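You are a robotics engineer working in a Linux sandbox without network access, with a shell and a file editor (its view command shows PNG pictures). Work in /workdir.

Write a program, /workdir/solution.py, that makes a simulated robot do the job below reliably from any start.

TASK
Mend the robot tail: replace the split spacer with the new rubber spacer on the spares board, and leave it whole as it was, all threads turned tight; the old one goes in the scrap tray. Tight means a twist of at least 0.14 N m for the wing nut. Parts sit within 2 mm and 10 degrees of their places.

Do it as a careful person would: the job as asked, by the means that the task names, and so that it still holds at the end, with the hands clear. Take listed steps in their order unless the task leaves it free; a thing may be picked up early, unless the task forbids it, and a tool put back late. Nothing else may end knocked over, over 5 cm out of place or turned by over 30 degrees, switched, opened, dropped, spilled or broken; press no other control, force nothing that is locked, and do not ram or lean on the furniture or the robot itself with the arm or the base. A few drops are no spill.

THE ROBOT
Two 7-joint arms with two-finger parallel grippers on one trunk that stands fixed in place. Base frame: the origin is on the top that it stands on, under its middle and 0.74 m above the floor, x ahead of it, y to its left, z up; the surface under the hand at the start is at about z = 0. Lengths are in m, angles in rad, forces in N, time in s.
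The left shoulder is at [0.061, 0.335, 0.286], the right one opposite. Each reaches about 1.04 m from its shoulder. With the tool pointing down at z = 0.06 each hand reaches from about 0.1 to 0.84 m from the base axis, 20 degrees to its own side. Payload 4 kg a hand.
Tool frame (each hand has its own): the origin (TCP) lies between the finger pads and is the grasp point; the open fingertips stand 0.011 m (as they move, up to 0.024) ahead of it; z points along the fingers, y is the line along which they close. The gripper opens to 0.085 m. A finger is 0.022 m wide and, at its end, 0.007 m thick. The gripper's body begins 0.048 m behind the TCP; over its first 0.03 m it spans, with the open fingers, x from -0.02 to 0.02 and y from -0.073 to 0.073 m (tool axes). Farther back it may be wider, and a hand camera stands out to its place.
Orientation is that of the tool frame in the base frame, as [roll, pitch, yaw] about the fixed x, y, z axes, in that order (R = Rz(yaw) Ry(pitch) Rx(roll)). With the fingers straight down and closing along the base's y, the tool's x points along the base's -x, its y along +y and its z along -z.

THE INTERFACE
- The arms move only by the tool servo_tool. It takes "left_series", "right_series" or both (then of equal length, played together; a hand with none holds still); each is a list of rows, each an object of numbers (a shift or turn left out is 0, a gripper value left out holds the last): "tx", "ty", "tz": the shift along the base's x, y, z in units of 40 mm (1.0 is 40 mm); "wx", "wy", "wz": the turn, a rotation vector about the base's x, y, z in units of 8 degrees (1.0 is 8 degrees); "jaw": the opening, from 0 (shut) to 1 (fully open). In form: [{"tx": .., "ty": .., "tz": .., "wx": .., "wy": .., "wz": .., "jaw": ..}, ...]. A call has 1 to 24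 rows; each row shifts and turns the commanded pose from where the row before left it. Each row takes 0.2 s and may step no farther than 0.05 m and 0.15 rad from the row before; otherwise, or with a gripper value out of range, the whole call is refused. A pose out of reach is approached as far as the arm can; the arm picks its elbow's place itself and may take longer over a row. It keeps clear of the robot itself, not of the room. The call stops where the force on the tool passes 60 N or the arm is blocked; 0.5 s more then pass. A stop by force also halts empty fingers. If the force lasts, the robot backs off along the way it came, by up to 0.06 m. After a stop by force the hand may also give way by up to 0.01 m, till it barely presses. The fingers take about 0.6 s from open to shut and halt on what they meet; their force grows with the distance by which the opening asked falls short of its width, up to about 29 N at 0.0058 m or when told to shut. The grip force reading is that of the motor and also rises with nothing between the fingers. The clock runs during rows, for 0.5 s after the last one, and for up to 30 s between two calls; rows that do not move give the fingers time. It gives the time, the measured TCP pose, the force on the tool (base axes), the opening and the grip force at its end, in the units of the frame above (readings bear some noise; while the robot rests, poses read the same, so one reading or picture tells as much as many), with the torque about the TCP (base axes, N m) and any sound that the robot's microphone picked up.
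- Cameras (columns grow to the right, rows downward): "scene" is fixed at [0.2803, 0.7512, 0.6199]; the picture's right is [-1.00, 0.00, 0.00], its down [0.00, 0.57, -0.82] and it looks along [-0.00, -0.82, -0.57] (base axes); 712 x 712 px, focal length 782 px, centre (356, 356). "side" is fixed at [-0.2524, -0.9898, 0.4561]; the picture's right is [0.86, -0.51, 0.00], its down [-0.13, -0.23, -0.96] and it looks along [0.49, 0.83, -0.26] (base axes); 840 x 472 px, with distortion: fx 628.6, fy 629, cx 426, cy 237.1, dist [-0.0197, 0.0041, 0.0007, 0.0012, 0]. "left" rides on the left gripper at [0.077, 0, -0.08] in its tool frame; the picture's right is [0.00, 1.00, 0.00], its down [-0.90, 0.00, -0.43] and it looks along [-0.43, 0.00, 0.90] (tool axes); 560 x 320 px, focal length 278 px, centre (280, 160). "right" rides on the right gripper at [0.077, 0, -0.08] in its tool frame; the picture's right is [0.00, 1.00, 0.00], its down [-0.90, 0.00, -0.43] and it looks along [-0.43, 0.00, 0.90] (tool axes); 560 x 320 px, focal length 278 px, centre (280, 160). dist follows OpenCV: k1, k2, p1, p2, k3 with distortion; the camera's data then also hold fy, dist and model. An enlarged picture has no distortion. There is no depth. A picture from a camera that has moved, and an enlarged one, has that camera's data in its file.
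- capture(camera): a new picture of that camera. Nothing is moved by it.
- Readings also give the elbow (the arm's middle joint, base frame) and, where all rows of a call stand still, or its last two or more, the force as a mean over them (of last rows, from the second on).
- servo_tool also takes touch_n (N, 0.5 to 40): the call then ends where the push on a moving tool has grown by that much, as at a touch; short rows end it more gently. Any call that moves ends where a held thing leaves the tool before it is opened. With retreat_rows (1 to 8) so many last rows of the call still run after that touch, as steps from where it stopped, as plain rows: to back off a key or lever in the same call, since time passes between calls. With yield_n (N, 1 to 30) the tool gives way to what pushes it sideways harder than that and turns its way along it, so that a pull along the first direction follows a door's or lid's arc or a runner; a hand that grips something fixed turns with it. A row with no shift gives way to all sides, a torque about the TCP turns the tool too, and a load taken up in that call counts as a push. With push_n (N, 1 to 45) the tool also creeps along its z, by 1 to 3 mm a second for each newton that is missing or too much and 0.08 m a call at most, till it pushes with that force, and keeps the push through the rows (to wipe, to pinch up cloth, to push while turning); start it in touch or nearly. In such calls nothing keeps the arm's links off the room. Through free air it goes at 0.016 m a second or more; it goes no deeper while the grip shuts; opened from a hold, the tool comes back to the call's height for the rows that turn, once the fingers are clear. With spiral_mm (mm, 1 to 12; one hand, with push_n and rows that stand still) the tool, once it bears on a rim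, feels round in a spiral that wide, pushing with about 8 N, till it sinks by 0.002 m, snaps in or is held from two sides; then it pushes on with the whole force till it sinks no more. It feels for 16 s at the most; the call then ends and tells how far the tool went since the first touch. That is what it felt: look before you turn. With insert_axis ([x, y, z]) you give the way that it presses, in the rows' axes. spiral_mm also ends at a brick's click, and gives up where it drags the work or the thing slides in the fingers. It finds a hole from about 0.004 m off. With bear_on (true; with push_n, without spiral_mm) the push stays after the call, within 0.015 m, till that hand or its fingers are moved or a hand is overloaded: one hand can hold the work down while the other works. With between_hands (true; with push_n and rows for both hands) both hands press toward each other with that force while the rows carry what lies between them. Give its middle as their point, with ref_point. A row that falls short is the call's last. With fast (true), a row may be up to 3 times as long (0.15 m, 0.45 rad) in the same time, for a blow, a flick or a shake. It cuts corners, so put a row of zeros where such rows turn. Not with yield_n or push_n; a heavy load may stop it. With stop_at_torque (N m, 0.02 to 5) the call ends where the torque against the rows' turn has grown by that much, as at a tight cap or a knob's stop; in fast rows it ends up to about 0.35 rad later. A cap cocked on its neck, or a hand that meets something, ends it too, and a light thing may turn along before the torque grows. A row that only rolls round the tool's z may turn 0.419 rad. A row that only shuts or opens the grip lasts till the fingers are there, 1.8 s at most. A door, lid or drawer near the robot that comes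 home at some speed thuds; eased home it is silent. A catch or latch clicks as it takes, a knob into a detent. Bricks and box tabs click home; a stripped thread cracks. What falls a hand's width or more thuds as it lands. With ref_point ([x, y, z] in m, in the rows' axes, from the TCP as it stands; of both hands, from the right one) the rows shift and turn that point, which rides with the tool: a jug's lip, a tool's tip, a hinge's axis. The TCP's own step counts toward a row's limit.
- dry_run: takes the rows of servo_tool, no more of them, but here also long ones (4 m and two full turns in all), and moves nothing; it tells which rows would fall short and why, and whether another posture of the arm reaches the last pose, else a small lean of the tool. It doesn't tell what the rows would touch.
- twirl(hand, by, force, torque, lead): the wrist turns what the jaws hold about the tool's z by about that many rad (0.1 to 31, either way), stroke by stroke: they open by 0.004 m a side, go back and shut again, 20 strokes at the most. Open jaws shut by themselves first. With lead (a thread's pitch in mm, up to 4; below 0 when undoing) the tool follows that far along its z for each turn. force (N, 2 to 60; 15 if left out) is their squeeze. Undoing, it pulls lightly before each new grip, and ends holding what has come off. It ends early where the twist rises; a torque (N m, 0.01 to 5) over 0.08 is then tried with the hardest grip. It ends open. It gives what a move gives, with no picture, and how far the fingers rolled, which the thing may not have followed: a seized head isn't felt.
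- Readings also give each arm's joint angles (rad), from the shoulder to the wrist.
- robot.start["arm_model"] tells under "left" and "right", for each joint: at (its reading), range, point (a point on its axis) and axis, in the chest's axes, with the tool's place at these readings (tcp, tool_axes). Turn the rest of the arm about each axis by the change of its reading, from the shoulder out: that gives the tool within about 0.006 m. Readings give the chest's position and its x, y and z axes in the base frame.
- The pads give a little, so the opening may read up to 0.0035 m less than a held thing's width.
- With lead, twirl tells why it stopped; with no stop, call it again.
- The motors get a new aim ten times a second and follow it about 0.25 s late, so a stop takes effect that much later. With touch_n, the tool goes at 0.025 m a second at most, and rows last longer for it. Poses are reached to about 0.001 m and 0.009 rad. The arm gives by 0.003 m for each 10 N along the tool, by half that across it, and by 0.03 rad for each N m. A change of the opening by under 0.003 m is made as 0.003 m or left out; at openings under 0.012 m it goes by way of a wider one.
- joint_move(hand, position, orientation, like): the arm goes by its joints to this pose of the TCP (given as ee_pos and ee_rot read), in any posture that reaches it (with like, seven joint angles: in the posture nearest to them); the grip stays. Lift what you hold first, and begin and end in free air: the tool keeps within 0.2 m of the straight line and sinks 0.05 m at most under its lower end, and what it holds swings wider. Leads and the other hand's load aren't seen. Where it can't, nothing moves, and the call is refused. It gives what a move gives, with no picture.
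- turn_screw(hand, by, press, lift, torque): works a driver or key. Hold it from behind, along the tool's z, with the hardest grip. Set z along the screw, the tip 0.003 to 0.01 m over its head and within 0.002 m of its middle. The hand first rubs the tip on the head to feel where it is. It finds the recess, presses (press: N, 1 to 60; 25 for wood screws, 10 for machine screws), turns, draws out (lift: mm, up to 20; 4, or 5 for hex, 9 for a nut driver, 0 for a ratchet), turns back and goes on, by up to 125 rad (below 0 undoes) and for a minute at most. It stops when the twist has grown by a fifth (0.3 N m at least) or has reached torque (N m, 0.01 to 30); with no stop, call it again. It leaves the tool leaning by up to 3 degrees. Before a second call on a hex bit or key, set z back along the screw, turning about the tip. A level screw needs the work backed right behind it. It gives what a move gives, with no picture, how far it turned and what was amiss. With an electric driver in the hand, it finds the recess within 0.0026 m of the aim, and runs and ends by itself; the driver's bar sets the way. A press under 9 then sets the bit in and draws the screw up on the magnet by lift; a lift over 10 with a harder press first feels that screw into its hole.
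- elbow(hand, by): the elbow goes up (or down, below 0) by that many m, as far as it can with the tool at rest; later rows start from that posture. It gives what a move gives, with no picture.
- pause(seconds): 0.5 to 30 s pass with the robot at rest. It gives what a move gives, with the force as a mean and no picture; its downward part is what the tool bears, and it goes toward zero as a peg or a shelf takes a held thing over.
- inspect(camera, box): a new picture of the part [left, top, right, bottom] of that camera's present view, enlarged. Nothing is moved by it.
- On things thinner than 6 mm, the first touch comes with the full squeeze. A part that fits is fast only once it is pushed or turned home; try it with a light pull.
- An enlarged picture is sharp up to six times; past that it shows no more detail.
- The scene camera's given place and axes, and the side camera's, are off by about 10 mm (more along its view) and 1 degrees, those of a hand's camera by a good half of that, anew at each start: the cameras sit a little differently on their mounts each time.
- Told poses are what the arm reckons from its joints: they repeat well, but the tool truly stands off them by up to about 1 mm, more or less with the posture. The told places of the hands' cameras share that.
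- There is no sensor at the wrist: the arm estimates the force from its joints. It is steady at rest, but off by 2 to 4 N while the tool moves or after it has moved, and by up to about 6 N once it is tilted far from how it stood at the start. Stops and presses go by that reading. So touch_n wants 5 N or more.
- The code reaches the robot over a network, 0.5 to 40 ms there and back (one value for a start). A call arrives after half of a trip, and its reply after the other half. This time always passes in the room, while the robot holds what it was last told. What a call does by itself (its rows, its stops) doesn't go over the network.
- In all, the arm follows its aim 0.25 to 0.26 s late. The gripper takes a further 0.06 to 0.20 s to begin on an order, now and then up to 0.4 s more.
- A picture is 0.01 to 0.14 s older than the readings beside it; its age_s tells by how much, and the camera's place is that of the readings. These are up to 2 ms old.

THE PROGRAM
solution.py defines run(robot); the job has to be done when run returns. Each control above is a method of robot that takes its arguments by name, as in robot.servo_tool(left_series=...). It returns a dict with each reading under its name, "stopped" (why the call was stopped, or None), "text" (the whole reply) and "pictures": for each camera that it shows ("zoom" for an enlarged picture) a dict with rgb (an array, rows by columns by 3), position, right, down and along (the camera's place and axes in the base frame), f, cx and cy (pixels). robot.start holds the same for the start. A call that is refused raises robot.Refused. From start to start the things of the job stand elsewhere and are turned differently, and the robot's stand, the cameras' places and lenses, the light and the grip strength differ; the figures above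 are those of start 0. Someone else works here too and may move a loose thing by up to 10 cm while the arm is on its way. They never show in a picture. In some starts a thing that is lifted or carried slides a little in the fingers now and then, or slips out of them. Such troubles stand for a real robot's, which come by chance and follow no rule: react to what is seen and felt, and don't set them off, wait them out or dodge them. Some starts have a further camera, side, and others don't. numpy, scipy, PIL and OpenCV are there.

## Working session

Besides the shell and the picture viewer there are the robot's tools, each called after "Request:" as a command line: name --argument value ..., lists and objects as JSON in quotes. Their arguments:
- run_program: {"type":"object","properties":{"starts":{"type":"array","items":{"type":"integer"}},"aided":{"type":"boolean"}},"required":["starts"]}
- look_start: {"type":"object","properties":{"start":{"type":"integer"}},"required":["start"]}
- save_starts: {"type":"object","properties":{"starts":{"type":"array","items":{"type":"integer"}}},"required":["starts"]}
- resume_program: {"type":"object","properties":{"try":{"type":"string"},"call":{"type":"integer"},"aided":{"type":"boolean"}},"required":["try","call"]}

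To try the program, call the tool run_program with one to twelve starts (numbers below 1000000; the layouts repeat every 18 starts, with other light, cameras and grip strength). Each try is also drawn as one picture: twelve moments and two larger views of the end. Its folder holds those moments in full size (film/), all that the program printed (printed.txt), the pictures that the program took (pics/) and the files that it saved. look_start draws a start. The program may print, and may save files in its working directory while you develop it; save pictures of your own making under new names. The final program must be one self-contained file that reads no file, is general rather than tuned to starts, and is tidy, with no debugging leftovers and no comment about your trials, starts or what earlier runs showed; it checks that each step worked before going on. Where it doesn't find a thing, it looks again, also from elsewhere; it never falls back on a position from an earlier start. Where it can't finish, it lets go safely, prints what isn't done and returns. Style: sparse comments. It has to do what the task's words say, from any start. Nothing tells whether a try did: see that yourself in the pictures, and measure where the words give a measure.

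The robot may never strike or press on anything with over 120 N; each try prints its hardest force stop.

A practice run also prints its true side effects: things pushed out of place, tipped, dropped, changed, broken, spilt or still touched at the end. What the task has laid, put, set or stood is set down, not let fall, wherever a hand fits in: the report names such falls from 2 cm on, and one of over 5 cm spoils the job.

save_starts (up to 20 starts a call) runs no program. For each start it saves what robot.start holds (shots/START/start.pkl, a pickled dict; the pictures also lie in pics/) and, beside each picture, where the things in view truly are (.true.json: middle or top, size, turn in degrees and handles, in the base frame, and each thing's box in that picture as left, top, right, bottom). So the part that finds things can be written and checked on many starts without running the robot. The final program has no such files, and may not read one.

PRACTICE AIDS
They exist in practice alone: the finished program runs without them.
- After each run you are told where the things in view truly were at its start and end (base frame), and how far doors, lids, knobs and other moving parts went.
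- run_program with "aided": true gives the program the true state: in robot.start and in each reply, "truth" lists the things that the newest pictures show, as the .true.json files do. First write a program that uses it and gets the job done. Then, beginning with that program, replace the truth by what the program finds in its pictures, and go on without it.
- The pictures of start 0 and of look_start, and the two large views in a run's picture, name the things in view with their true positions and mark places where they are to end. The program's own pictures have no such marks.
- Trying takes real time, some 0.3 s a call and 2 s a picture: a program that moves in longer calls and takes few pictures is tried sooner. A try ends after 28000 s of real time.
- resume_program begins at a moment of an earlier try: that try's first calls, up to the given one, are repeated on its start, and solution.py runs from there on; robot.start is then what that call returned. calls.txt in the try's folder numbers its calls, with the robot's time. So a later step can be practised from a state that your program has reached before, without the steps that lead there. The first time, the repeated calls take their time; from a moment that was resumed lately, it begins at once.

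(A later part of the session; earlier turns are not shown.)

View /tmp/all_scene.png

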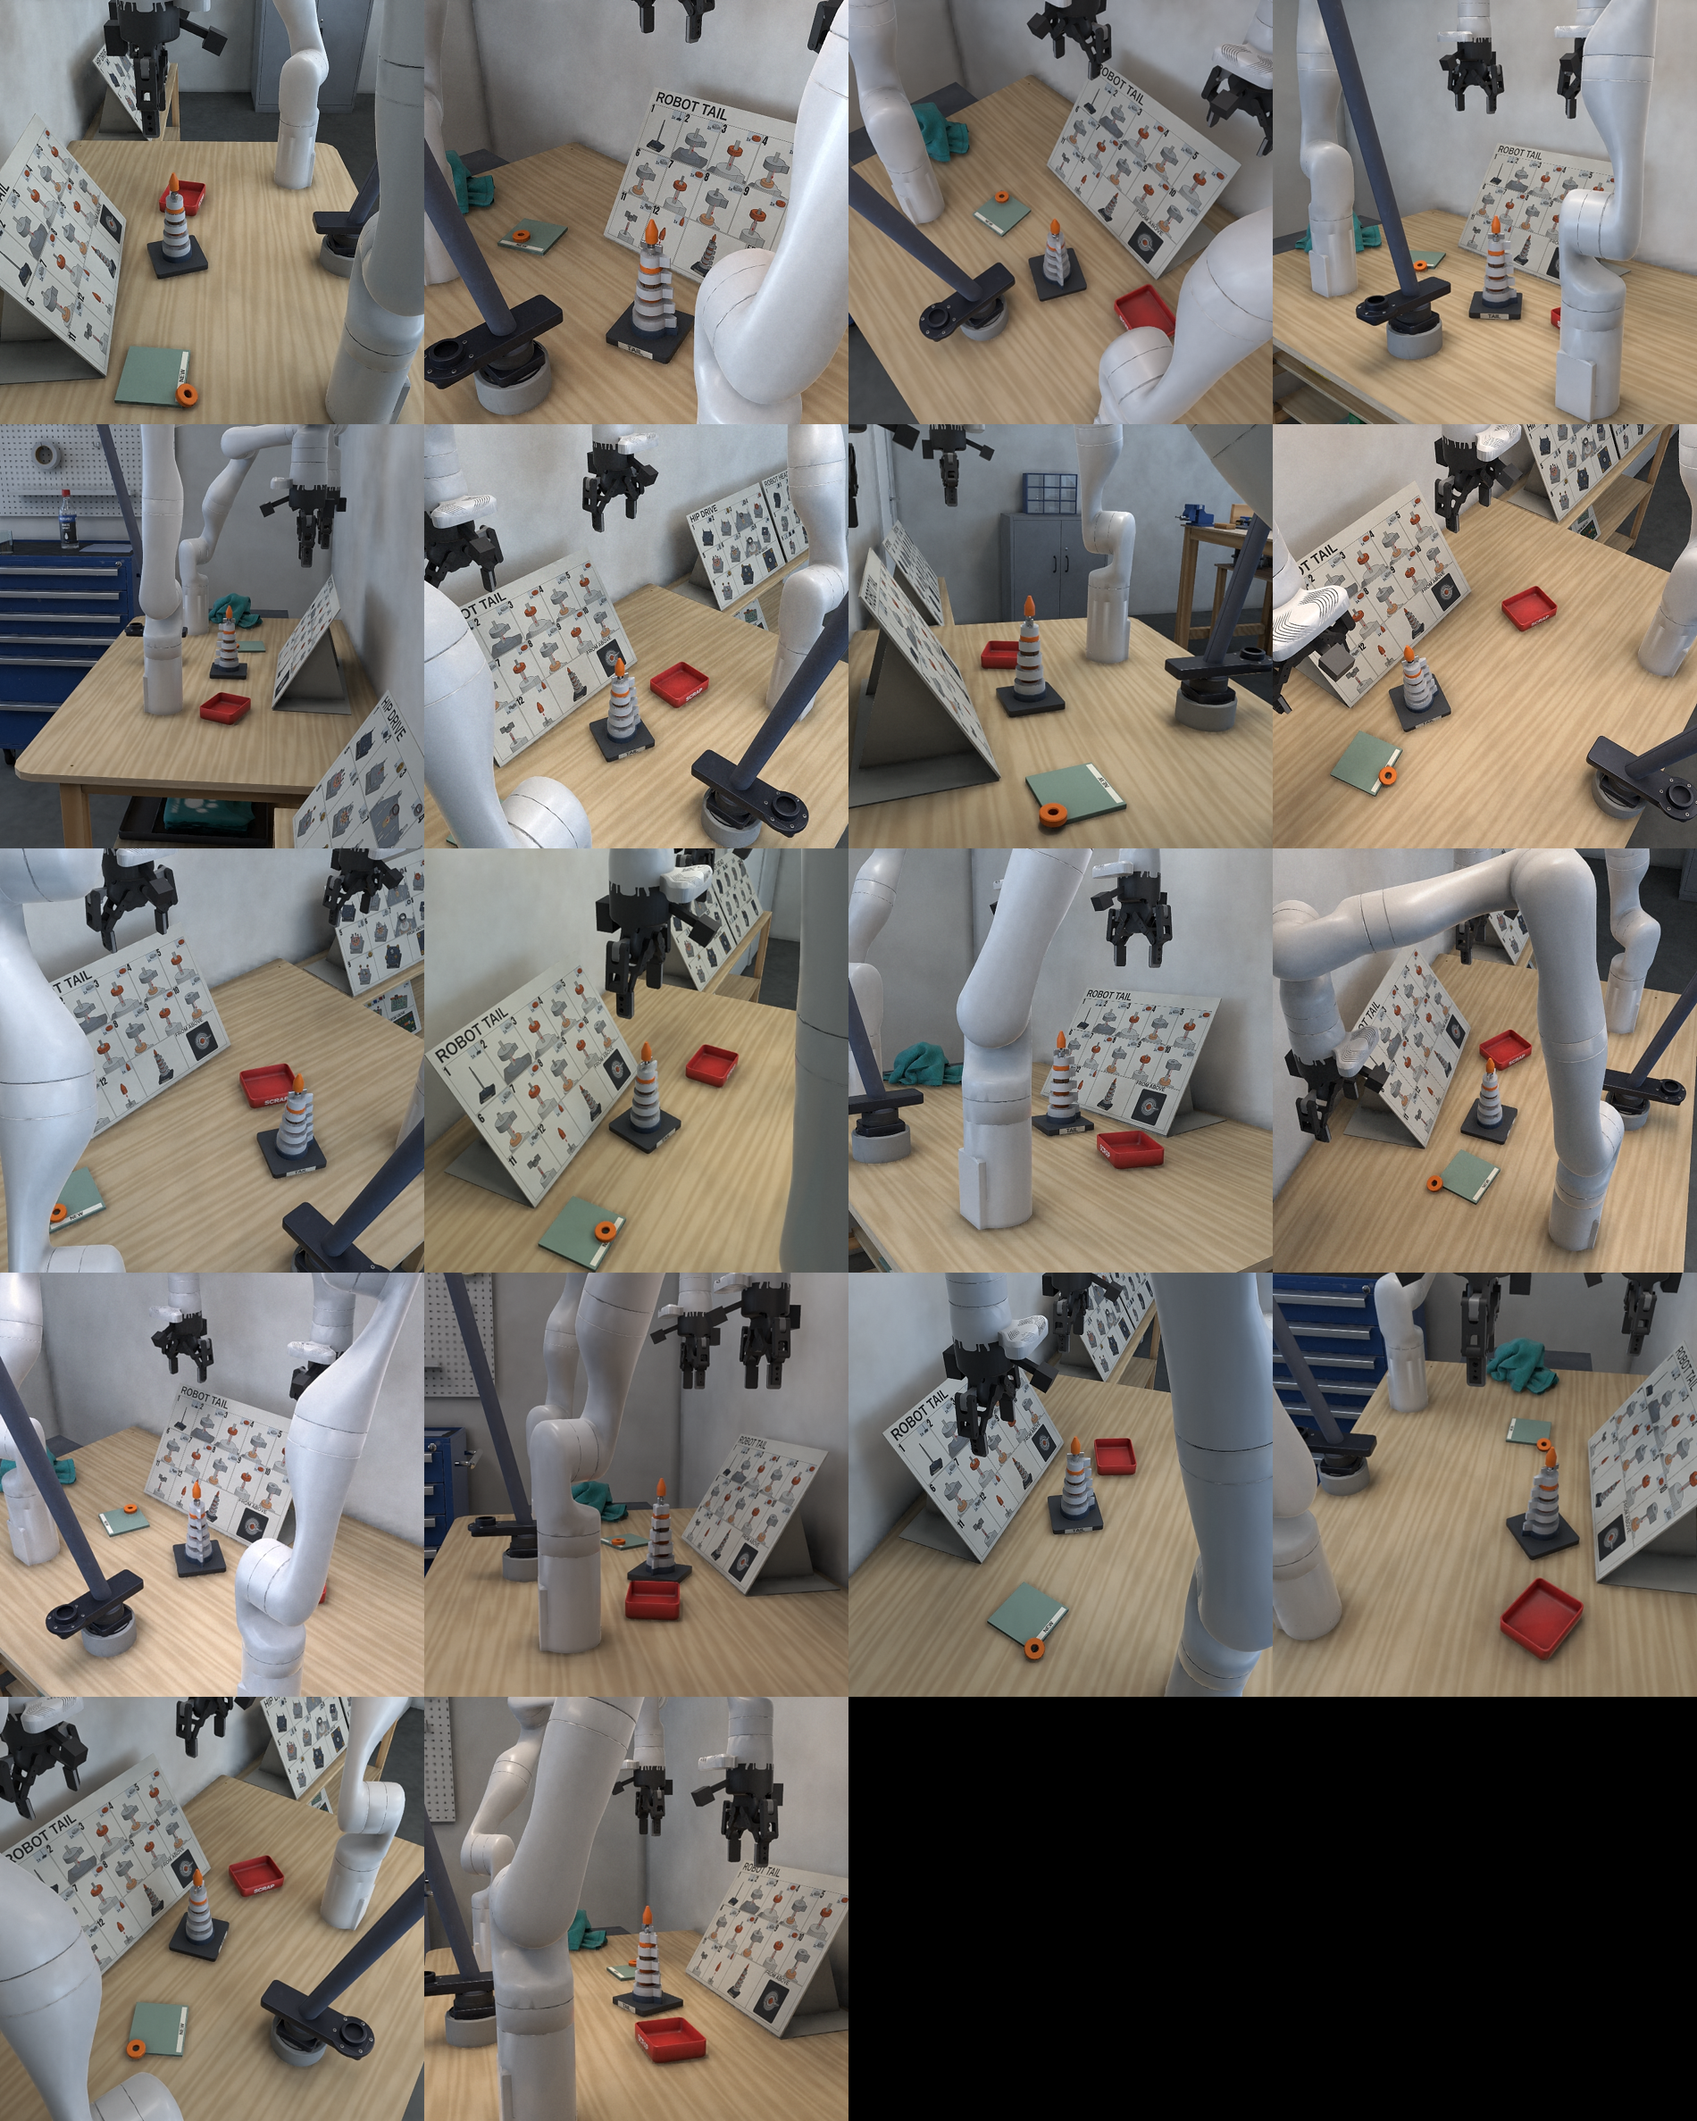

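View /tmp/all_left.png

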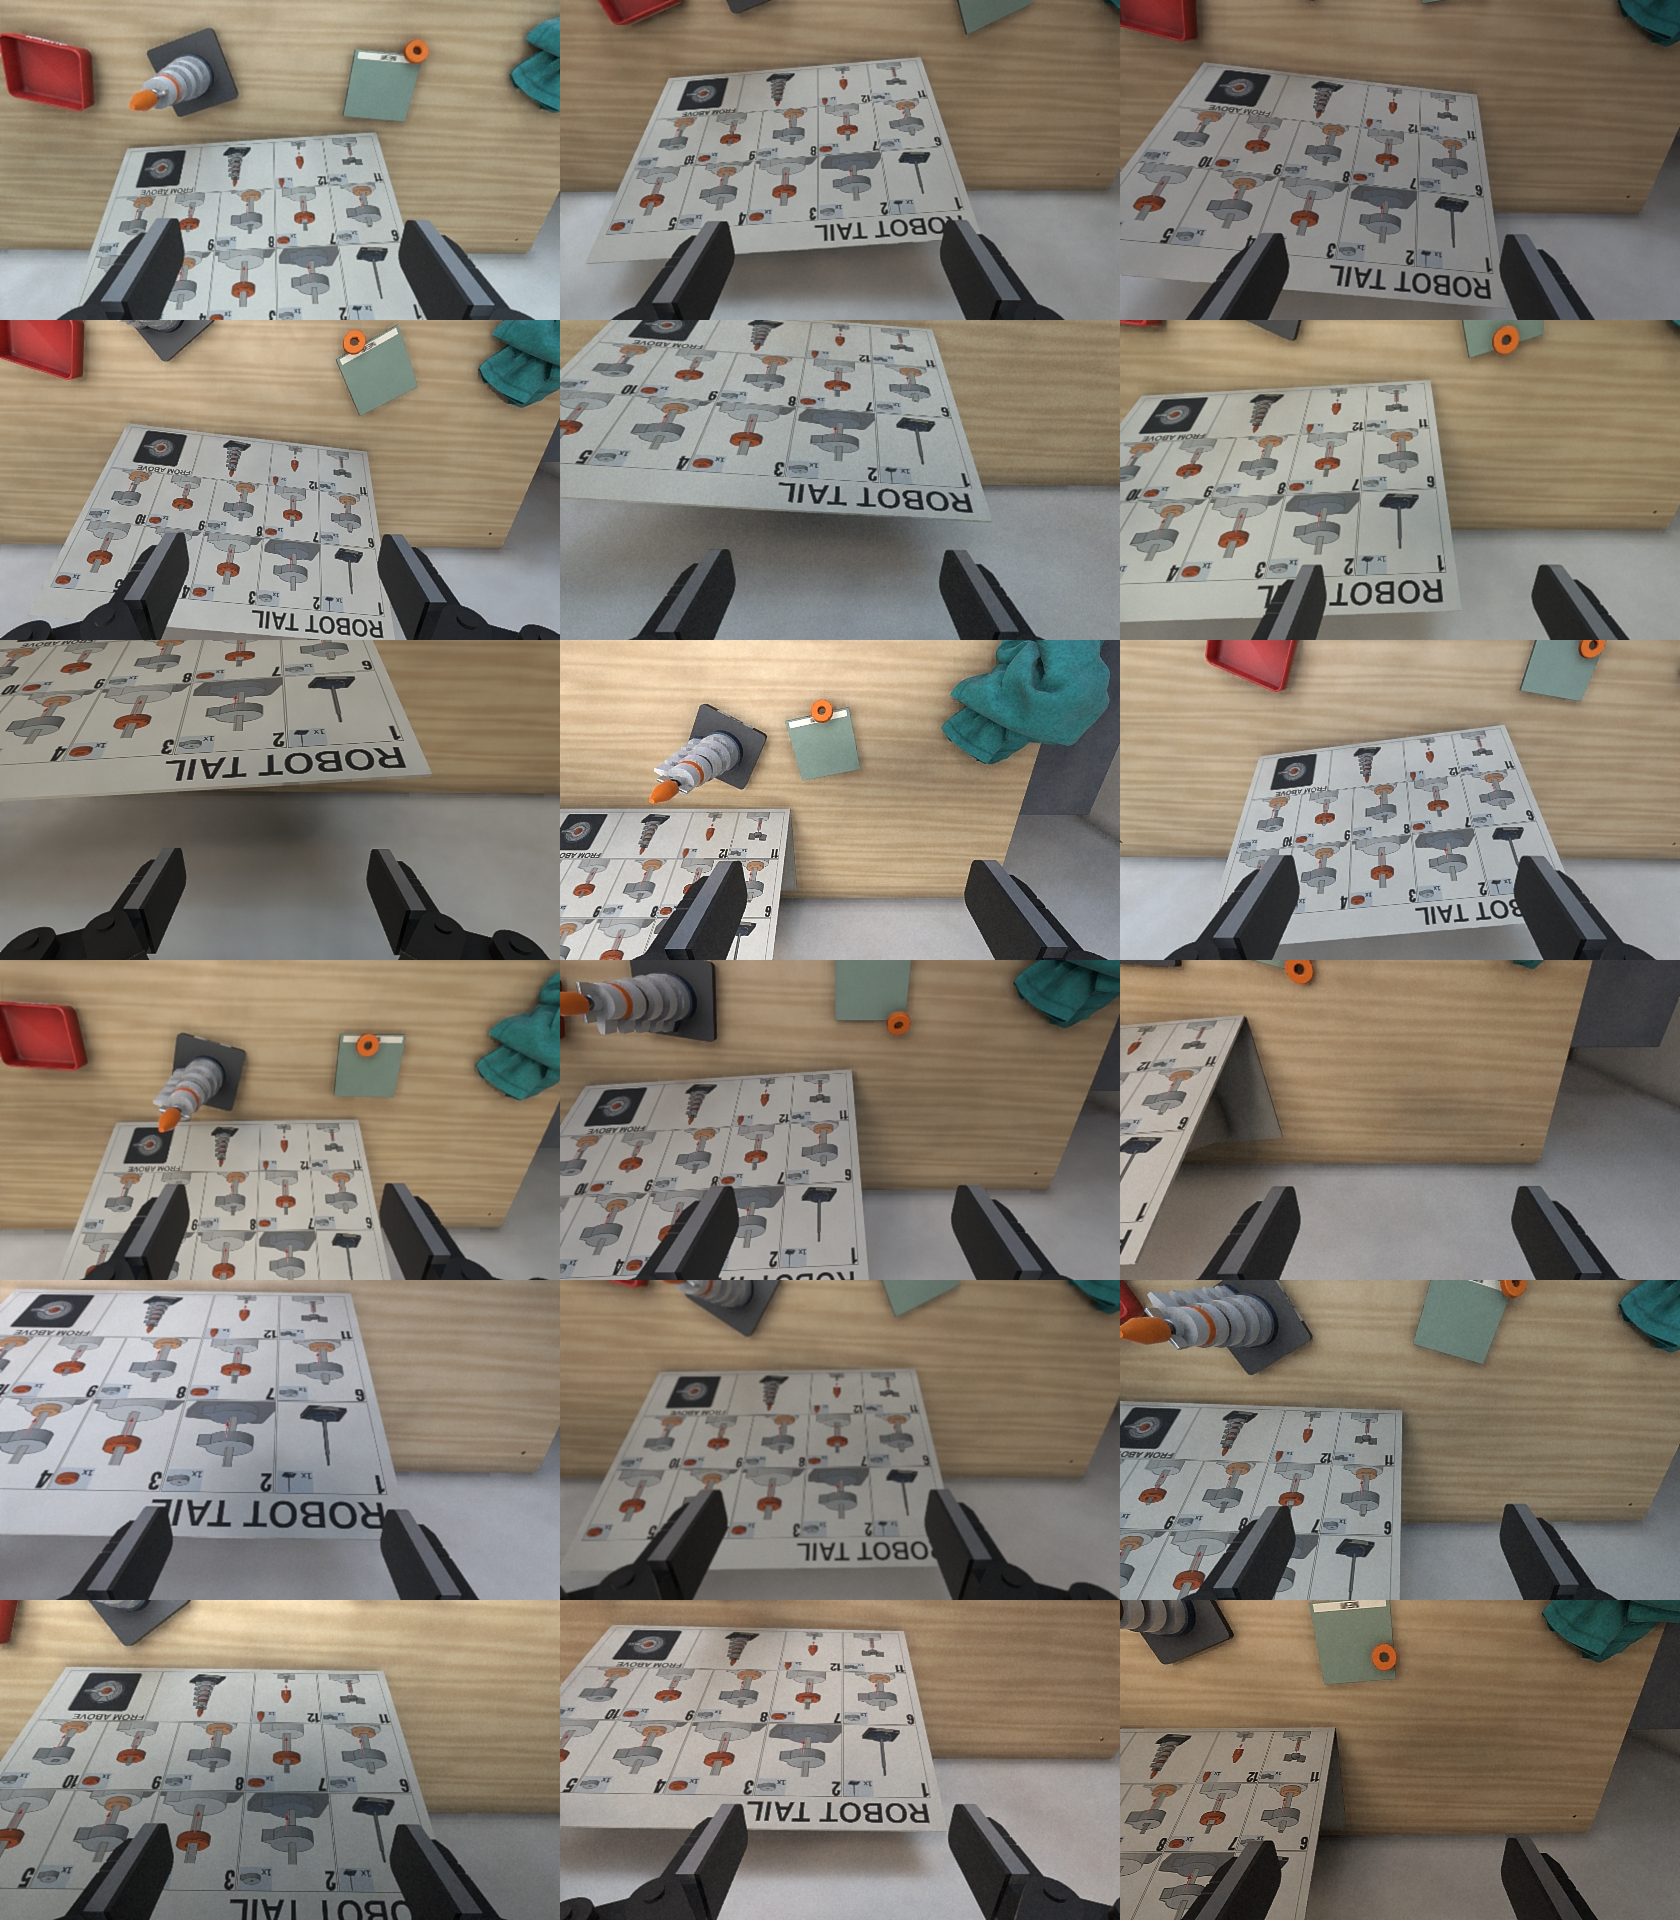

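```bash
cd /workdir; mkdir -p dev; cat > dev/base.py <<'E'
import numpy as np, cv2
from scipy.spatial.transform import Rotation as Rot

def down(yaw=0.0, pitch=0.0):
    return Rot.from_euler('z', yaw).as_matrix() @ Rot.from_euler('y', pitch).as_matrix() @ np.diag([-1.0, 1.0, -1.0])

class Arm:
    def __init__(s, robot, side):
        s.r, s.side = robot, side
        s.read(robot.start)
    def read(s, o):
        s.o = o
        s.p = np.array(o[s.side + '_ee_pos'])
        s.R = Rot.from_euler('xyz', o[s.side + '_ee_rot']).as_matrix()
        s.F = np.array(o[s.side + '_contact_force'])
        s.M = np.array(o[s.side + '_moment'])
        s.w = o[s.side + '_grip_width']
        s.q = o[s.side + '_joint angles']
        return o
    def rows(s, p, R, step=0.04, turn=0.14):
        d = np.array(p) - s.p
        w = Rot.from_matrix(R @ s.R.T).as_rotvec()
        n = max(1, int(np.ceil(max(np.linalg.norm(d) / step, np.linalg.norm(w) / turn))))
        d, w = d / n / 0.04, w / n / np.radians(8)
        return [dict(tx=d[0], ty=d[1], tz=d[2], wx=w[0], wy=w[1], wz=w[2]) for _ in range(n)]
    def servo(s, rows, **k):
        for i in range(0, len(rows), 24):
            o = s.read(s.r.servo_tool(**{s.side + '_series': rows[i:i + 24]}, **k))
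            if o['stopped']:
                break
        return o
    def go(s, p=None, R=None, step=0.04, **k):
        p = s.p if p is None else p
        R = s.R if R is None else R
        return s.servo(s.rows(p, R, step), **k)
    def jaw(s, w):
        return s.servo([dict(jaw=w / 0.085)])
    def show(s, tag=''):
        print(tag, s.side, 't', s.o['time_s'], 'p', s.p.round(4), 'e', np.round(s.o[s.side + '_ee_rot'], 3), 'F', s.F, 'M', s.M, 'w', s.w, 'gf', s.o[s.side + '_finger_force'], 'q', s.q, s.o['stopped'])
E
cat dev/base.py > solution.py; cat >> solution.py <<'E'

def run(robot):
    L, R = Arm(robot, 'left'), Arm(robot, 'right')
    print(robot.start['truth'])
    st = [t for t in robot.start['truth'] if t['name'] == 'tail stand'][0]
    c = np.array(st['centre'])
    o = robot.inspect(camera='scene', box=[310, 470, 520, 680])
    o = robot.inspect(camera='scene', box=[330, 210, 450, 330])
    print(o['text'], {k: v for k, v in o['pictures']['zoom'].items() if k != 'rgb'})
    o = R.go([0.3, -0.3, 0.35], down()); R.show(); print(o['text'], list(o['pictures']))
    o = L.go([0.30, 0.03, 0.36], down(0, -0.4)); L.show()
    o = robot.capture(camera='left')
    print(o['text'], list(o['pictures']))
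    o = robot.inspect(camera='left', box=[140, 0, 420, 160])
    print({k: v for k, v in o['pictures']['zoom'].items() if k != 'rgb'})
    o = robot.inspect(camera='left', box=[140, 100, 420, 260])
    o = L.go([c[0] - 0.0, c[1], 0.26], down(0, 0)); L.show()
    o = robot.capture(camera='left')
    o = robot.inspect(camera='left', box=[220, 60, 340, 200])
    o = L.go([c[0] - 0.08, c[1], 0.24], down(0, -0.4)); L.show()
    o = L.go([c[0] - 0.05, c[1], 0.17], down(0, -0.9)); L.show()
    o = robot.capture(camera='left')
    o = robot.inspect(camera='left', box=[180, 0, 380, 200])
    o = robot.inspect(camera='left', box=[180, 120, 380, 320])
E
```

```text
(no output)
```

Request:
run_program --starts '[9]' --aided true

```text
start 9: the program ran to its end; ended at 7 s after 15 calls; force stops 0; side effects: none; picture: runs/002_start9/film.png
truly, at the start (base frame, m): tail stand middle [0.402, -0.01, 0.088], turned -106.0 degrees; tail segment middle [0.4, -0.017, 0.036], turned -106.0 degrees; rubber spacer middle [0.402, -0.01, 0.049], turned -106.0 degrees; tail segment middle [0.4, -0.017, 0.062], turned -106.0 degrees; rubber spacer middle [0.402, -0.01, 0.075], turned -106.0 degrees; tail segment middle [0.4, -0.017, 0.088], turned -106.0 degrees; rubber spacer middle [0.357, 0.238, 0.013], turned -18.0 degrees; tail segment middle [0.4, -0.017, 0.113], turned -106.0 degrees; rubber spacer middle [0.402, -0.01, 0.126], turned -106.0 degrees; tail segment middle [0.401, -0.017, 0.139], turned -106.0 degrees; wing nut middle [0.402, -0.01, 0.157], turned -106.0 degrees; tail tip middle [0.402, -0.01, 0.184], turned -106.0 degrees; split spacer middle [0.402, -0.01, 0.101], turned -106.0 degrees; scrap tray top [0.343, -0.249, 0.004], turned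 -94.0 degrees; tail leaflet middle [0.584, 0.033, 0.133], turned -89.0 degrees; scrap tray middle [0.343, -0.249, 0.015], turned -94.0 degrees
truly, at the end (base frame, m): tail stand middle [0.402, -0.01, 0.088], turned -106.0 degrees; tail segment middle [0.4, -0.017, 0.036], turned -106.0 degrees; rubber spacer middle [0.402, -0.01, 0.049], turned -106.0 degrees; tail segment middle [0.4, -0.017, 0.062], turned -106.0 degrees; rubber spacer middle [0.402, -0.01, 0.075], turned -106.0 degrees; tail segment middle [0.4, -0.017, 0.088], turned -106.0 degrees; rubber spacer middle [0.357, 0.238, 0.013], turned -18.0 degrees; tail segment middle [0.4, -0.017, 0.113], turned -106.0 degrees; rubber spacer middle [0.402, -0.01, 0.126], turned -106.0 degrees; tail segment middle [0.401, -0.017, 0.139], turned -106.0 degrees; wing nut middle [0.402, -0.01, 0.157], turned -106.0 degrees; tail tip middle [0.402, -0.01, 0.184], turned -106.0 degrees; split spacer middle [0.402, -0.01, 0.101], turned -106.0 degrees; scrap tray top [0.343, -0.249, 0.004], turned -94.0 degrees; tail leaflet middle [0.584, 0.033, 0.133], turned -89.0 degrees; scrap tray middle [0.343, -0.249, 0.015], turned -94.0 degrees
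4.0}, {'name': 'tail leaflet', 'centre': [0.584, 0.033, 0.133], 'size': [0.42, 0.193, 0.265], 'yaw': -89.0, 'tilt': 0, 'foot_top_z': [0.0, 0.265]}, {'name': 'scrap tray', 'centre': [0.343, -0.249, 0.015], 'size': [0.11, 0.09, 0.03], 'yaw': -94.0, 'tilt': 0, 'foot_top_z': [0.0, 0.03]}]
5.93 times; it has an f, cx and cy of its own {'position': array([0.1248, 0.6289, 0.6456]), 'right': array([-0.9095, -0.4157,  0.    ]), 'down': array([-0.2454,  0.537 , -0.8071]), 'along': array([ 0.3355, -0.7341, -0.5904]), 'f': 4800.7, 'cx': 154.3, 'cy': 866.3, 'age_s': 0.088}
 right t 1.6 p [ 0.2994 -0.3002  0.3503] e [-3.142e+00  2.000e-03 -3.141e+00] F [-0.5  0.   0.4] M [ 0.15  0.1  -0.09] w 0.0852 gf 0.0 q [-1.429, 0.475, -2.112, 1.848, 0.403, 1.552, 2.398] None
time_s: 1.6
left_ee_pos: [0.3604, 0.1065, 0.3572]
left_ee_rot: [-3.142, 0.0, 3.14]
left_contact_force: [0.1, -0.3, 0.1]
left_moment: [0.02, 0.03, 0.01]
left_grip_width: 0.0852
left_finger_force: 0.0
left_joint angles: [0.316, 0.169, -0.387, 1.524, 0.065, 1.461, 2.436]
left_elbow: [0.1268, 0.3139, 0.7009]
right_ee_pos: [0.2994, -0.3002, 0.3503]
right_ee_rot: [-3.142, 0.002, -3.141]
right_contact_force: [-0.5, 0.0, 0.4]
right_moment: [0.15, 0.1, -0.09]
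right_grip_width: 0.0852
right_finger_force: 0.0
right_joint angles: [-1.429, 0.475, -2.112, 1.848, 0.403, 1.552, 2.398]
right_elbow: [0.072, -0.5181, 0.663]
right joints allow a turn about the tool's z of: [6.109, -1.396]
chest position: [0.0, -0.0, 0.2858]
chest axes: [[1.0, -0.0001, 0.0], [0.0001, 1.0, 0.0], [0.0, 0.0, 1.0]] []
 left t 2.8 p [0.3001 0.0301 0.3599] e [ 3.141  0.401 -3.142] F [ 1.5 -1.   0.4] M [0.02 0.28 0.11] w 0.0852 gf 0.1 q [0.794, 0.049, -0.414, 1.723, 0.417, 1.251, 1.827] None
taken ['left']
{'position': array([0.1979, 0.0307, 0.4038]), 'right': array([-7.e-04,  1.e+00, -5.e-04]), 'down': array([0.6619, 0.001 , 0.7496]), 'along': array([ 7.496e-01,  2.000e-04, -6.619e-01]), 'f': 556.6, 'cx': 280.0, 'cy': 320.0, 'age_s': 0.03}
 left t 4.1 p [ 0.4021 -0.0104  0.26  ] e [ 3.138 -0.005  3.138] F [ 0.  -0.7  0.8] M [0.13 0.12 0.09] w 0.0852 gf 0.0 q [0.56, 0.482, -0.349, 1.412, 0.164, 1.283, 2.225] None
 left t 5.3 p [ 0.3223 -0.0099  0.2408] e [-3.136  0.403 -3.134] F [ 0.9 -0.7  0.2] M [0.04 0.26 0.09] w 0.0852 gf 0.2 q [1.105, 0.248, -0.086, 1.89, 0.506, 0.908, 1.653] None
 left t 6.9 p [ 0.3513 -0.0101  0.1692] e [3.135 0.899 3.138] F [ 0.   0.2 -1.4] M [0.01 0.01 0.17] w 0.0852 gf 0.0 q [1.752, 0.56, 0.445, 2.19, 1.264, 0.688, 0.635] None
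```

```bash
cd /workdir; ls -R runs/002_start9; cat runs/002_start9/calls.txt | cut -c1-200; cat > dev/mont.py <<'E'
import sys
from PIL import Image, ImageDraw
def mont(files, out, cols=3, maxw=620):
    ims=[Image.open(f).convert('RGB') for f in files]
    ims=[i.resize((maxw,int(i.height*maxw/i.width))) if i.width>maxw else i for i in ims]
    w=max(i.width for i in ims)
    rows=[ims[i:i+cols] for i in range(0,len(ims),cols)]
    H=sum(max(i.height for i in r) for r in rows)
    im=Image.new('RGB',(w*min(cols,len(ims)),H)); y=0;k=0
    d=ImageDraw.Draw(im)
    for r in rows:
        for j,i in enumerate(r):
            im.paste(i,(j*w,y)); d.text((j*w+2,y+2),files[k].split('/')[-1] if len(set(f.rsplit('/',1)[0] for f in files))==1 else files[k][-36:],fill=(255,255,0)); k+=1
        y+=max(i.height for i in r)
    im.save(out)
if __name__=='__main__':
    mont(sys.argv[3:],'/tmp/m.png',int(sys.argv[1]),int(sys.argv[2]))
E
python3 dev/mont.py 3 712 $(ls runs/002_start9/pics/*.png | grep -v 000_)
```

```text
runs/002_start9:
calls.txt
film
film.png
pics
printed.txt
solution.py

runs/002_start9/film:
00_0s.png
01_0s.png
02_0s.png
03_5s.png
04_5s.png
05_5s.png
06_5s.png
07_5s.png
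08_5s.png
09_7s.png
10_7s.png
11_7s.png

runs/002_start9/pics:
000_left.json
000_left.png
000_right.json
000_right.png
000_scene.json
000_scene.png
000_side.json
000_side.png
001_zoom.json
001_zoom.png
002_zoom.json
002_zoom.png
005_left.json
005_left.png
006_zoom.json
006_zoom.png
007_zoom.json
007_zoom.png
009_left.json
009_left.png
010_zoom.json
010_zoom.png
014_left.json
014_left.png
015_zoom.json
015_zoom.png
016_zoom.json
016_zoom.png
1 0.1 s inspect
2 0.1 s inspect
3 1.6 s servo_tool
4 2.8 s servo_tool
5 2.8 s capture
6 2.8 s inspect
7 2.8 s inspect
8 4.1 s servo_tool
9 4.1 s capture
10 4.1 s inspect
11 5.3 s servo_tool
12 6.9 s servo_tool
13 6.9 s capture
14 6.9 s inspect
15 6.9 s inspect
```

View /tmp/m.png

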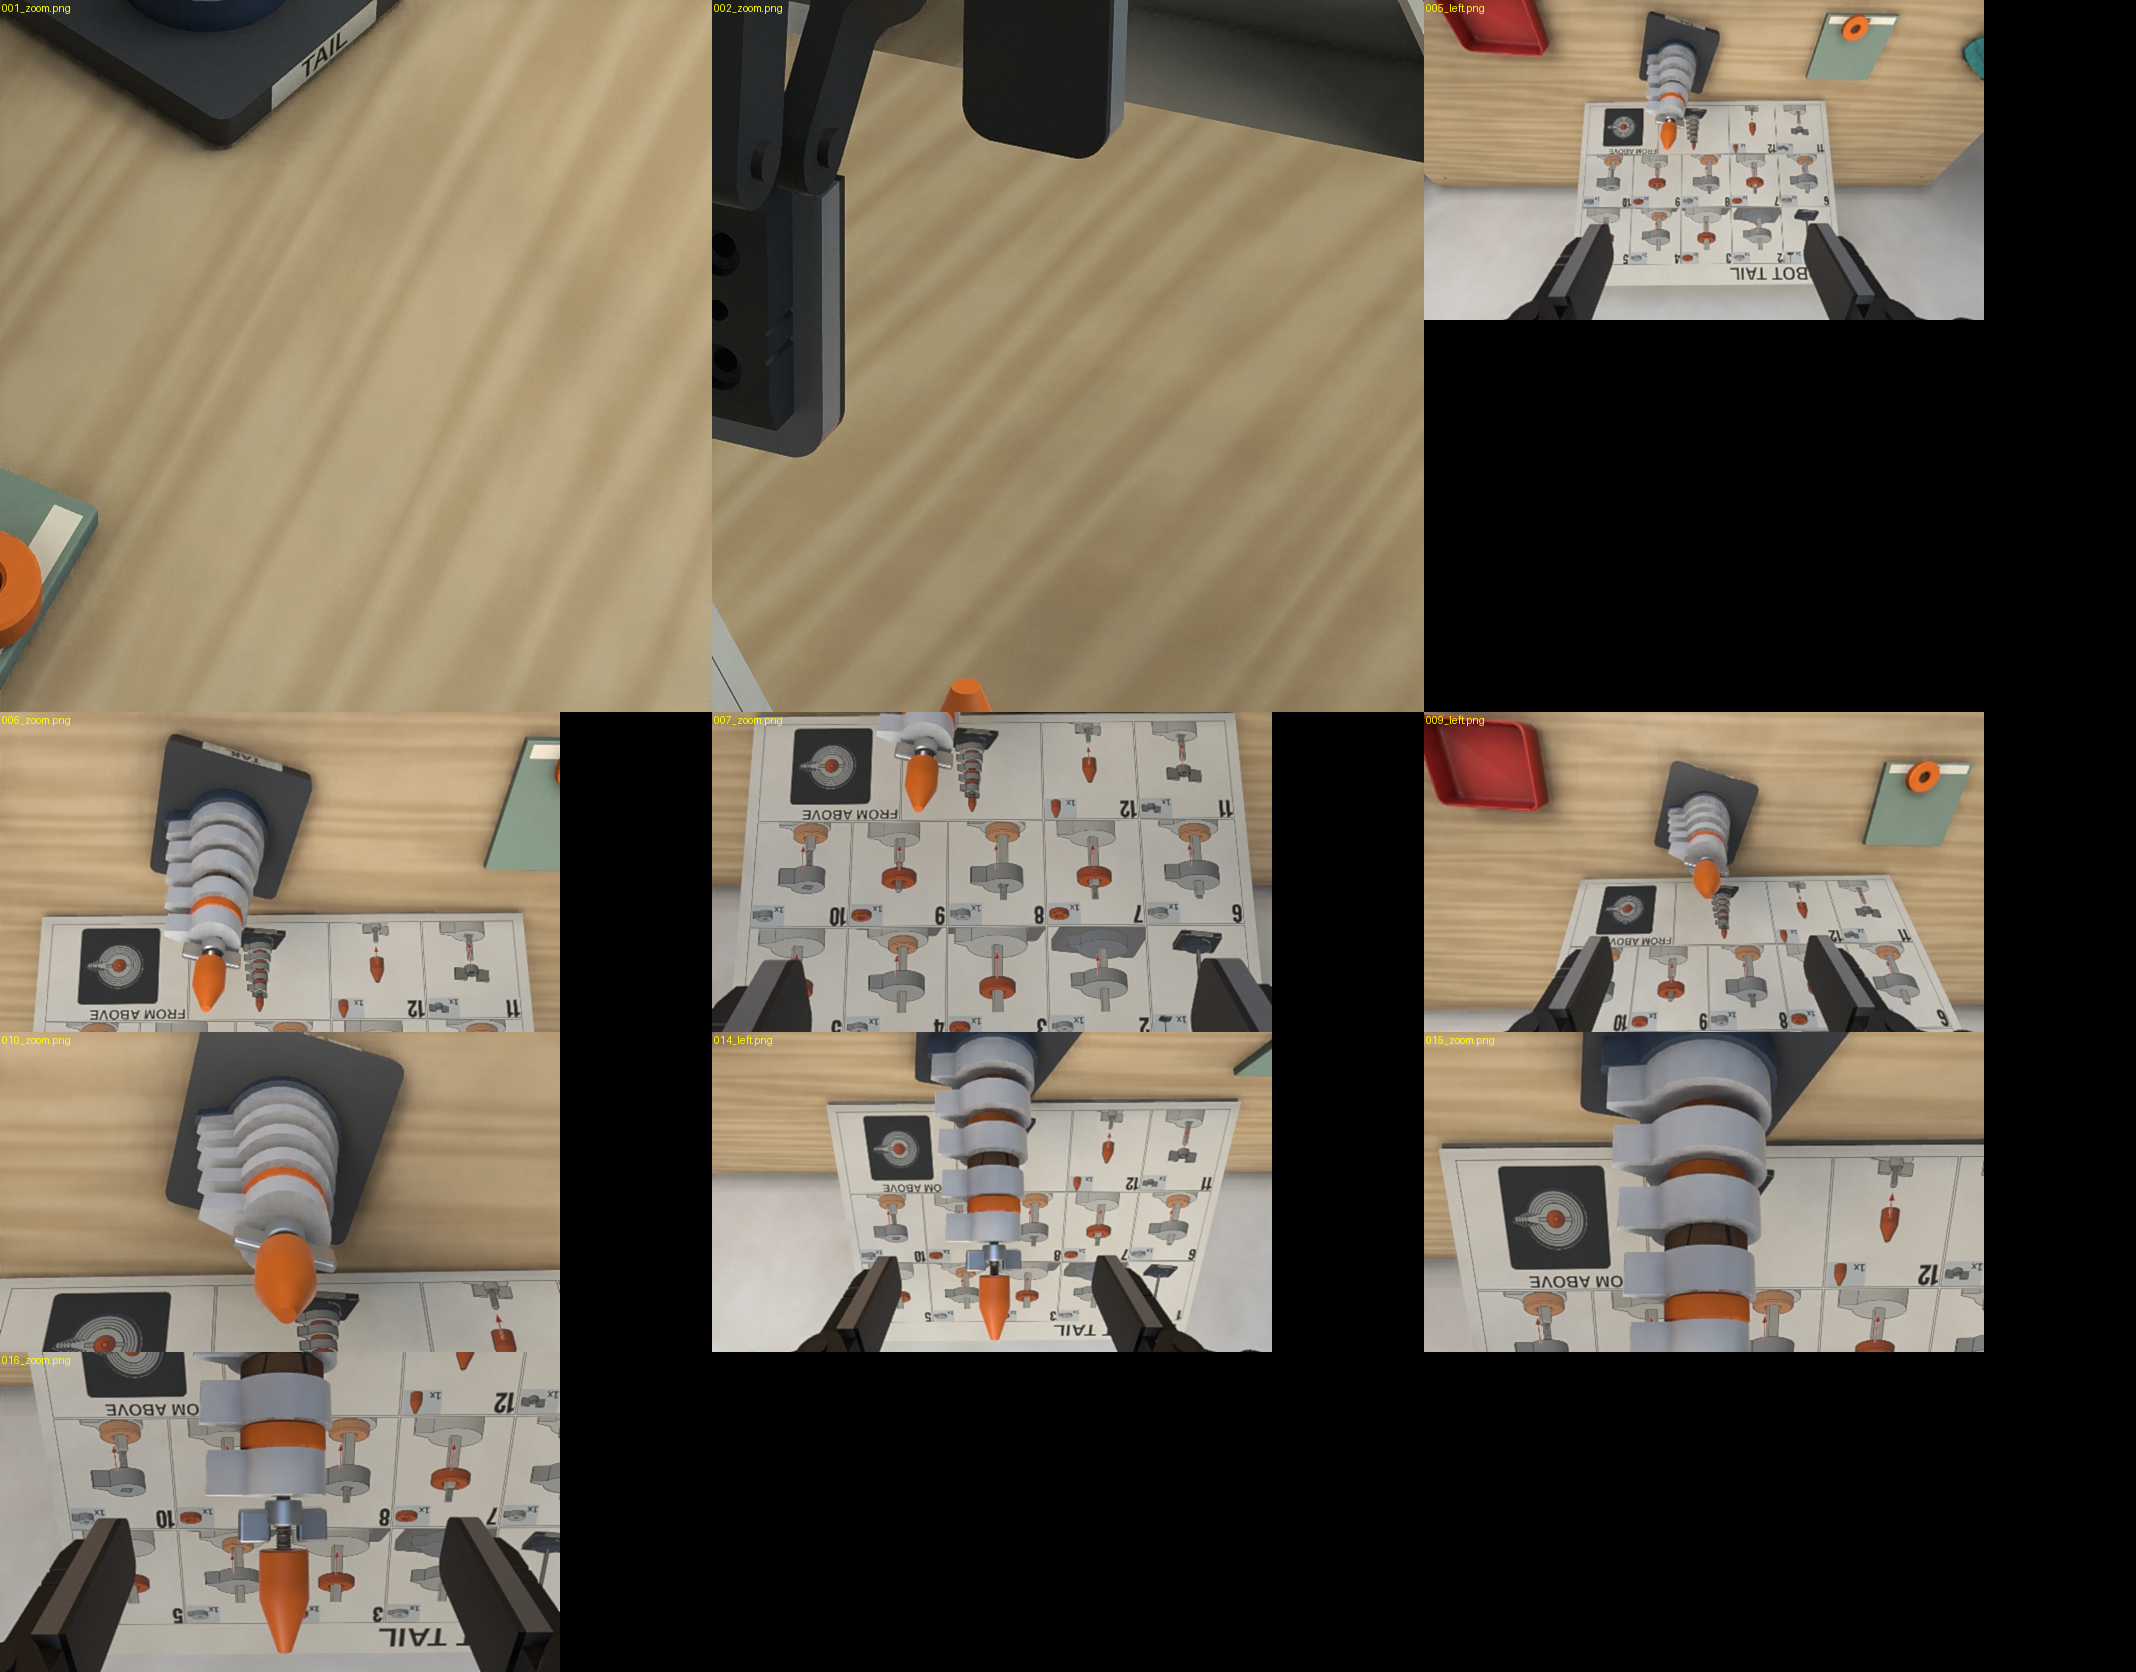

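```bash
cd /workdir; cat dev/base.py > solution.py; cat >> solution.py <<'E'

def run(robot):
    L, R = Arm(robot, 'left'), Arm(robot, 'right')
    st = [t for t in robot.start['truth'] if t['name'] == 'tail stand'][0]
    c = np.array(st['centre'])
    o = R.go([0.3, -0.3, 0.35], down())
    o = L.go([0.30, 0.03, 0.36], down(0, -0.4)); L.show()
    o = L.go([c[0] - 0.08, c[1], 0.24], down(0, -0.4)); L.show()
    o = L.go([c[0] - 0.05, c[1], 0.17], down(0, -0.9)); L.show()
    for b in ([355,70,495,150],[440,200,500,260],[150,160,290,225],[140,75,230,155],[235,200,335,260]):
        o = robot.inspect(camera='left', box=b)
E
```

```text
(no output)
```

Request:
run_program --starts '[9]' --aided true

```text
start 9: the program ran to its end; ended at 6 s after 9 calls; force stops 0; side effects: none; picture: runs/003_start9/film.png
truly, at the start (base frame, m): tail stand middle [0.402, -0.01, 0.088], turned -106.0 degrees; tail segment middle [0.4, -0.017, 0.036], turned -106.0 degrees; rubber spacer middle [0.402, -0.01, 0.049], turned -106.0 degrees; tail segment middle [0.4, -0.017, 0.062], turned -106.0 degrees; rubber spacer middle [0.402, -0.01, 0.075], turned -106.0 degrees; tail segment middle [0.4, -0.017, 0.088], turned -106.0 degrees; rubber spacer middle [0.357, 0.238, 0.013], turned -18.0 degrees; tail segment middle [0.4, -0.017, 0.113], turned -106.0 degrees; rubber spacer middle [0.402, -0.01, 0.126], turned -106.0 degrees; tail segment middle [0.401, -0.017, 0.139], turned -106.0 degrees; wing nut middle [0.402, -0.01, 0.157], turned -106.0 degrees; tail tip middle [0.402, -0.01, 0.184], turned -106.0 degrees; split spacer middle [0.402, -0.01, 0.101], turned -106.0 degrees; scrap tray top [0.343, -0.249, 0.004], turned -94.0 degrees;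 tail leaflet middle [0.584, 0.033, 0.133], turned -89.0 degrees; scrap tray middle [0.343, -0.249, 0.015], turned -94.0 degrees
truly, at the end (base frame, m): tail stand middle [0.402, -0.01, 0.088], turned -106.0 degrees; tail segment middle [0.4, -0.017, 0.036], turned -106.0 degrees; rubber spacer middle [0.402, -0.01, 0.049], turned -106.0 degrees; tail segment middle [0.4, -0.017, 0.062], turned -106.0 degrees; rubber spacer middle [0.402, -0.01, 0.075], turned -106.0 degrees; tail segment middle [0.4, -0.017, 0.088], turned -106.0 degrees; rubber spacer middle [0.357, 0.238, 0.013], turned -18.0 degrees; tail segment middle [0.4, -0.017, 0.113], turned -106.0 degrees; rubber spacer middle [0.402, -0.01, 0.126], turned -106.0 degrees; tail segment middle [0.401, -0.017, 0.139], turned -106.0 degrees; wing nut middle [0.402, -0.01, 0.157], turned -106.0 degrees; tail tip middle [0.402, -0.01, 0.184], turned -106.0 degrees; split spacer middle [0.402, -0.01, 0.101], turned -106.0 degrees; scrap tray top [0.343, -0.249, 0.004], turned -94.0 degrees; tail leaflet middle [0.584, 0.033, 0.133], turned -89.0 degrees; scrap tray middle [0.343, -0.249, 0.015], turned -94.0 degrees
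 left t 2.8 p [0.3    0.0304 0.3599] e [-3.14   0.404 -3.141] F [ 0.1 -0.7 -0.4] M [0.01 0.07 0.08] w 0.0852 gf 0.1 q [0.791, 0.047, -0.417, 1.724, 0.415, 1.248, 1.827] None
 left t 4.2 p [ 0.3215 -0.0104  0.2397] e [3.138 0.4   3.14 ] F [-0.4  0.   0.1] M [0.06 0.06 0.13] w 0.0852 gf 0.0 q [0.85, 0.279, -0.408, 1.874, 0.606, 0.965, 1.564] None
 left t 5.8 p [ 0.3518 -0.0102  0.1708] e [-3.137  0.897 -3.14 ] F [ 0.  -1.2 -0.6] M [ 0.04 -0.06  0.32] w 0.0852 gf 0.0 q [1.517, 0.525, 0.127, 2.187, 1.353, 0.843, 0.567] None
```

```bash
cd /workdir; d=$(ls -d runs/* | tail -1); python3 - <<E
from PIL import Image
import glob
fs=sorted(glob.glob('$d/pics/*zoom.png'))
im=Image.new('RGB',(560*3,640))
for i,f in enumerate(fs): im.paste(Image.open(f).rotate(180),((i%3)*560,(i//3)*320))
im.save('/tmp/m.png')
E
```

```text
(no output)
```

View /tmp/m.png

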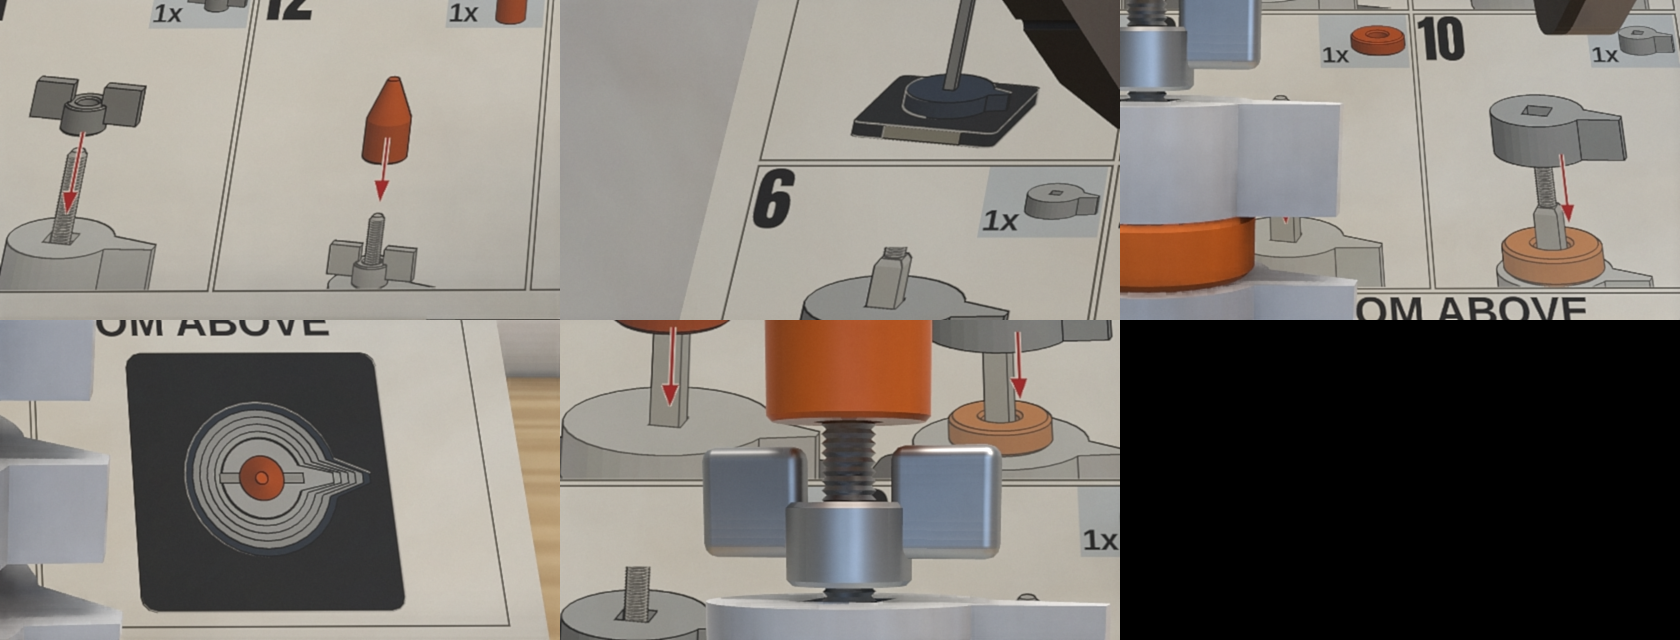

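```bash
cd /workdir; cat dev/base.py > solution.py; cat >> solution.py <<'E'

def tr(o, names=('tail tip','wing nut','tail stand')):
    for t in o.get('truth', []):
        if t['name'] in names: print('   ', t['name'], t.get('centre'), t.get('yaw'), t.get('tilt'), t.get('foot_top_z'))

def run(robot):
    L, R = Arm(robot, 'left'), Arm(robot, 'right')
    st = [t for t in robot.start['truth'] if t['name'] == 'tail stand'][0]
    c = np.array(st['centre']); yaw = np.radians(st['yaw'])
    o = R.go([0.3, -0.35, 0.35], down())
    o = L.go([c[0], c[1], 0.26], down(0)); L.show()
    L.jaw(0.04); L.show()
    o = L.go([c[0], c[1], 0.192], down(0)); L.show()
    o = robot.inspect(camera='left', box=[180, 150, 380, 320]); tr(o)
    o = L.jaw(0.0); L.show(); print(o['text'])
    o = robot.inspect(camera='left', box=[180, 150, 380, 320]); tr(o)
    for i in range(8):
        o = L.servo([dict(tz=0.002/0.04), {}, {}]); L.show()
        o = robot.capture(camera='left'); tr(o)
E
cat > dev/p.sh <<'E'
d=$(ls -d /workdir/runs/* | tail -1); cat $d/printed.txt
E
```

```text
(no output)
```

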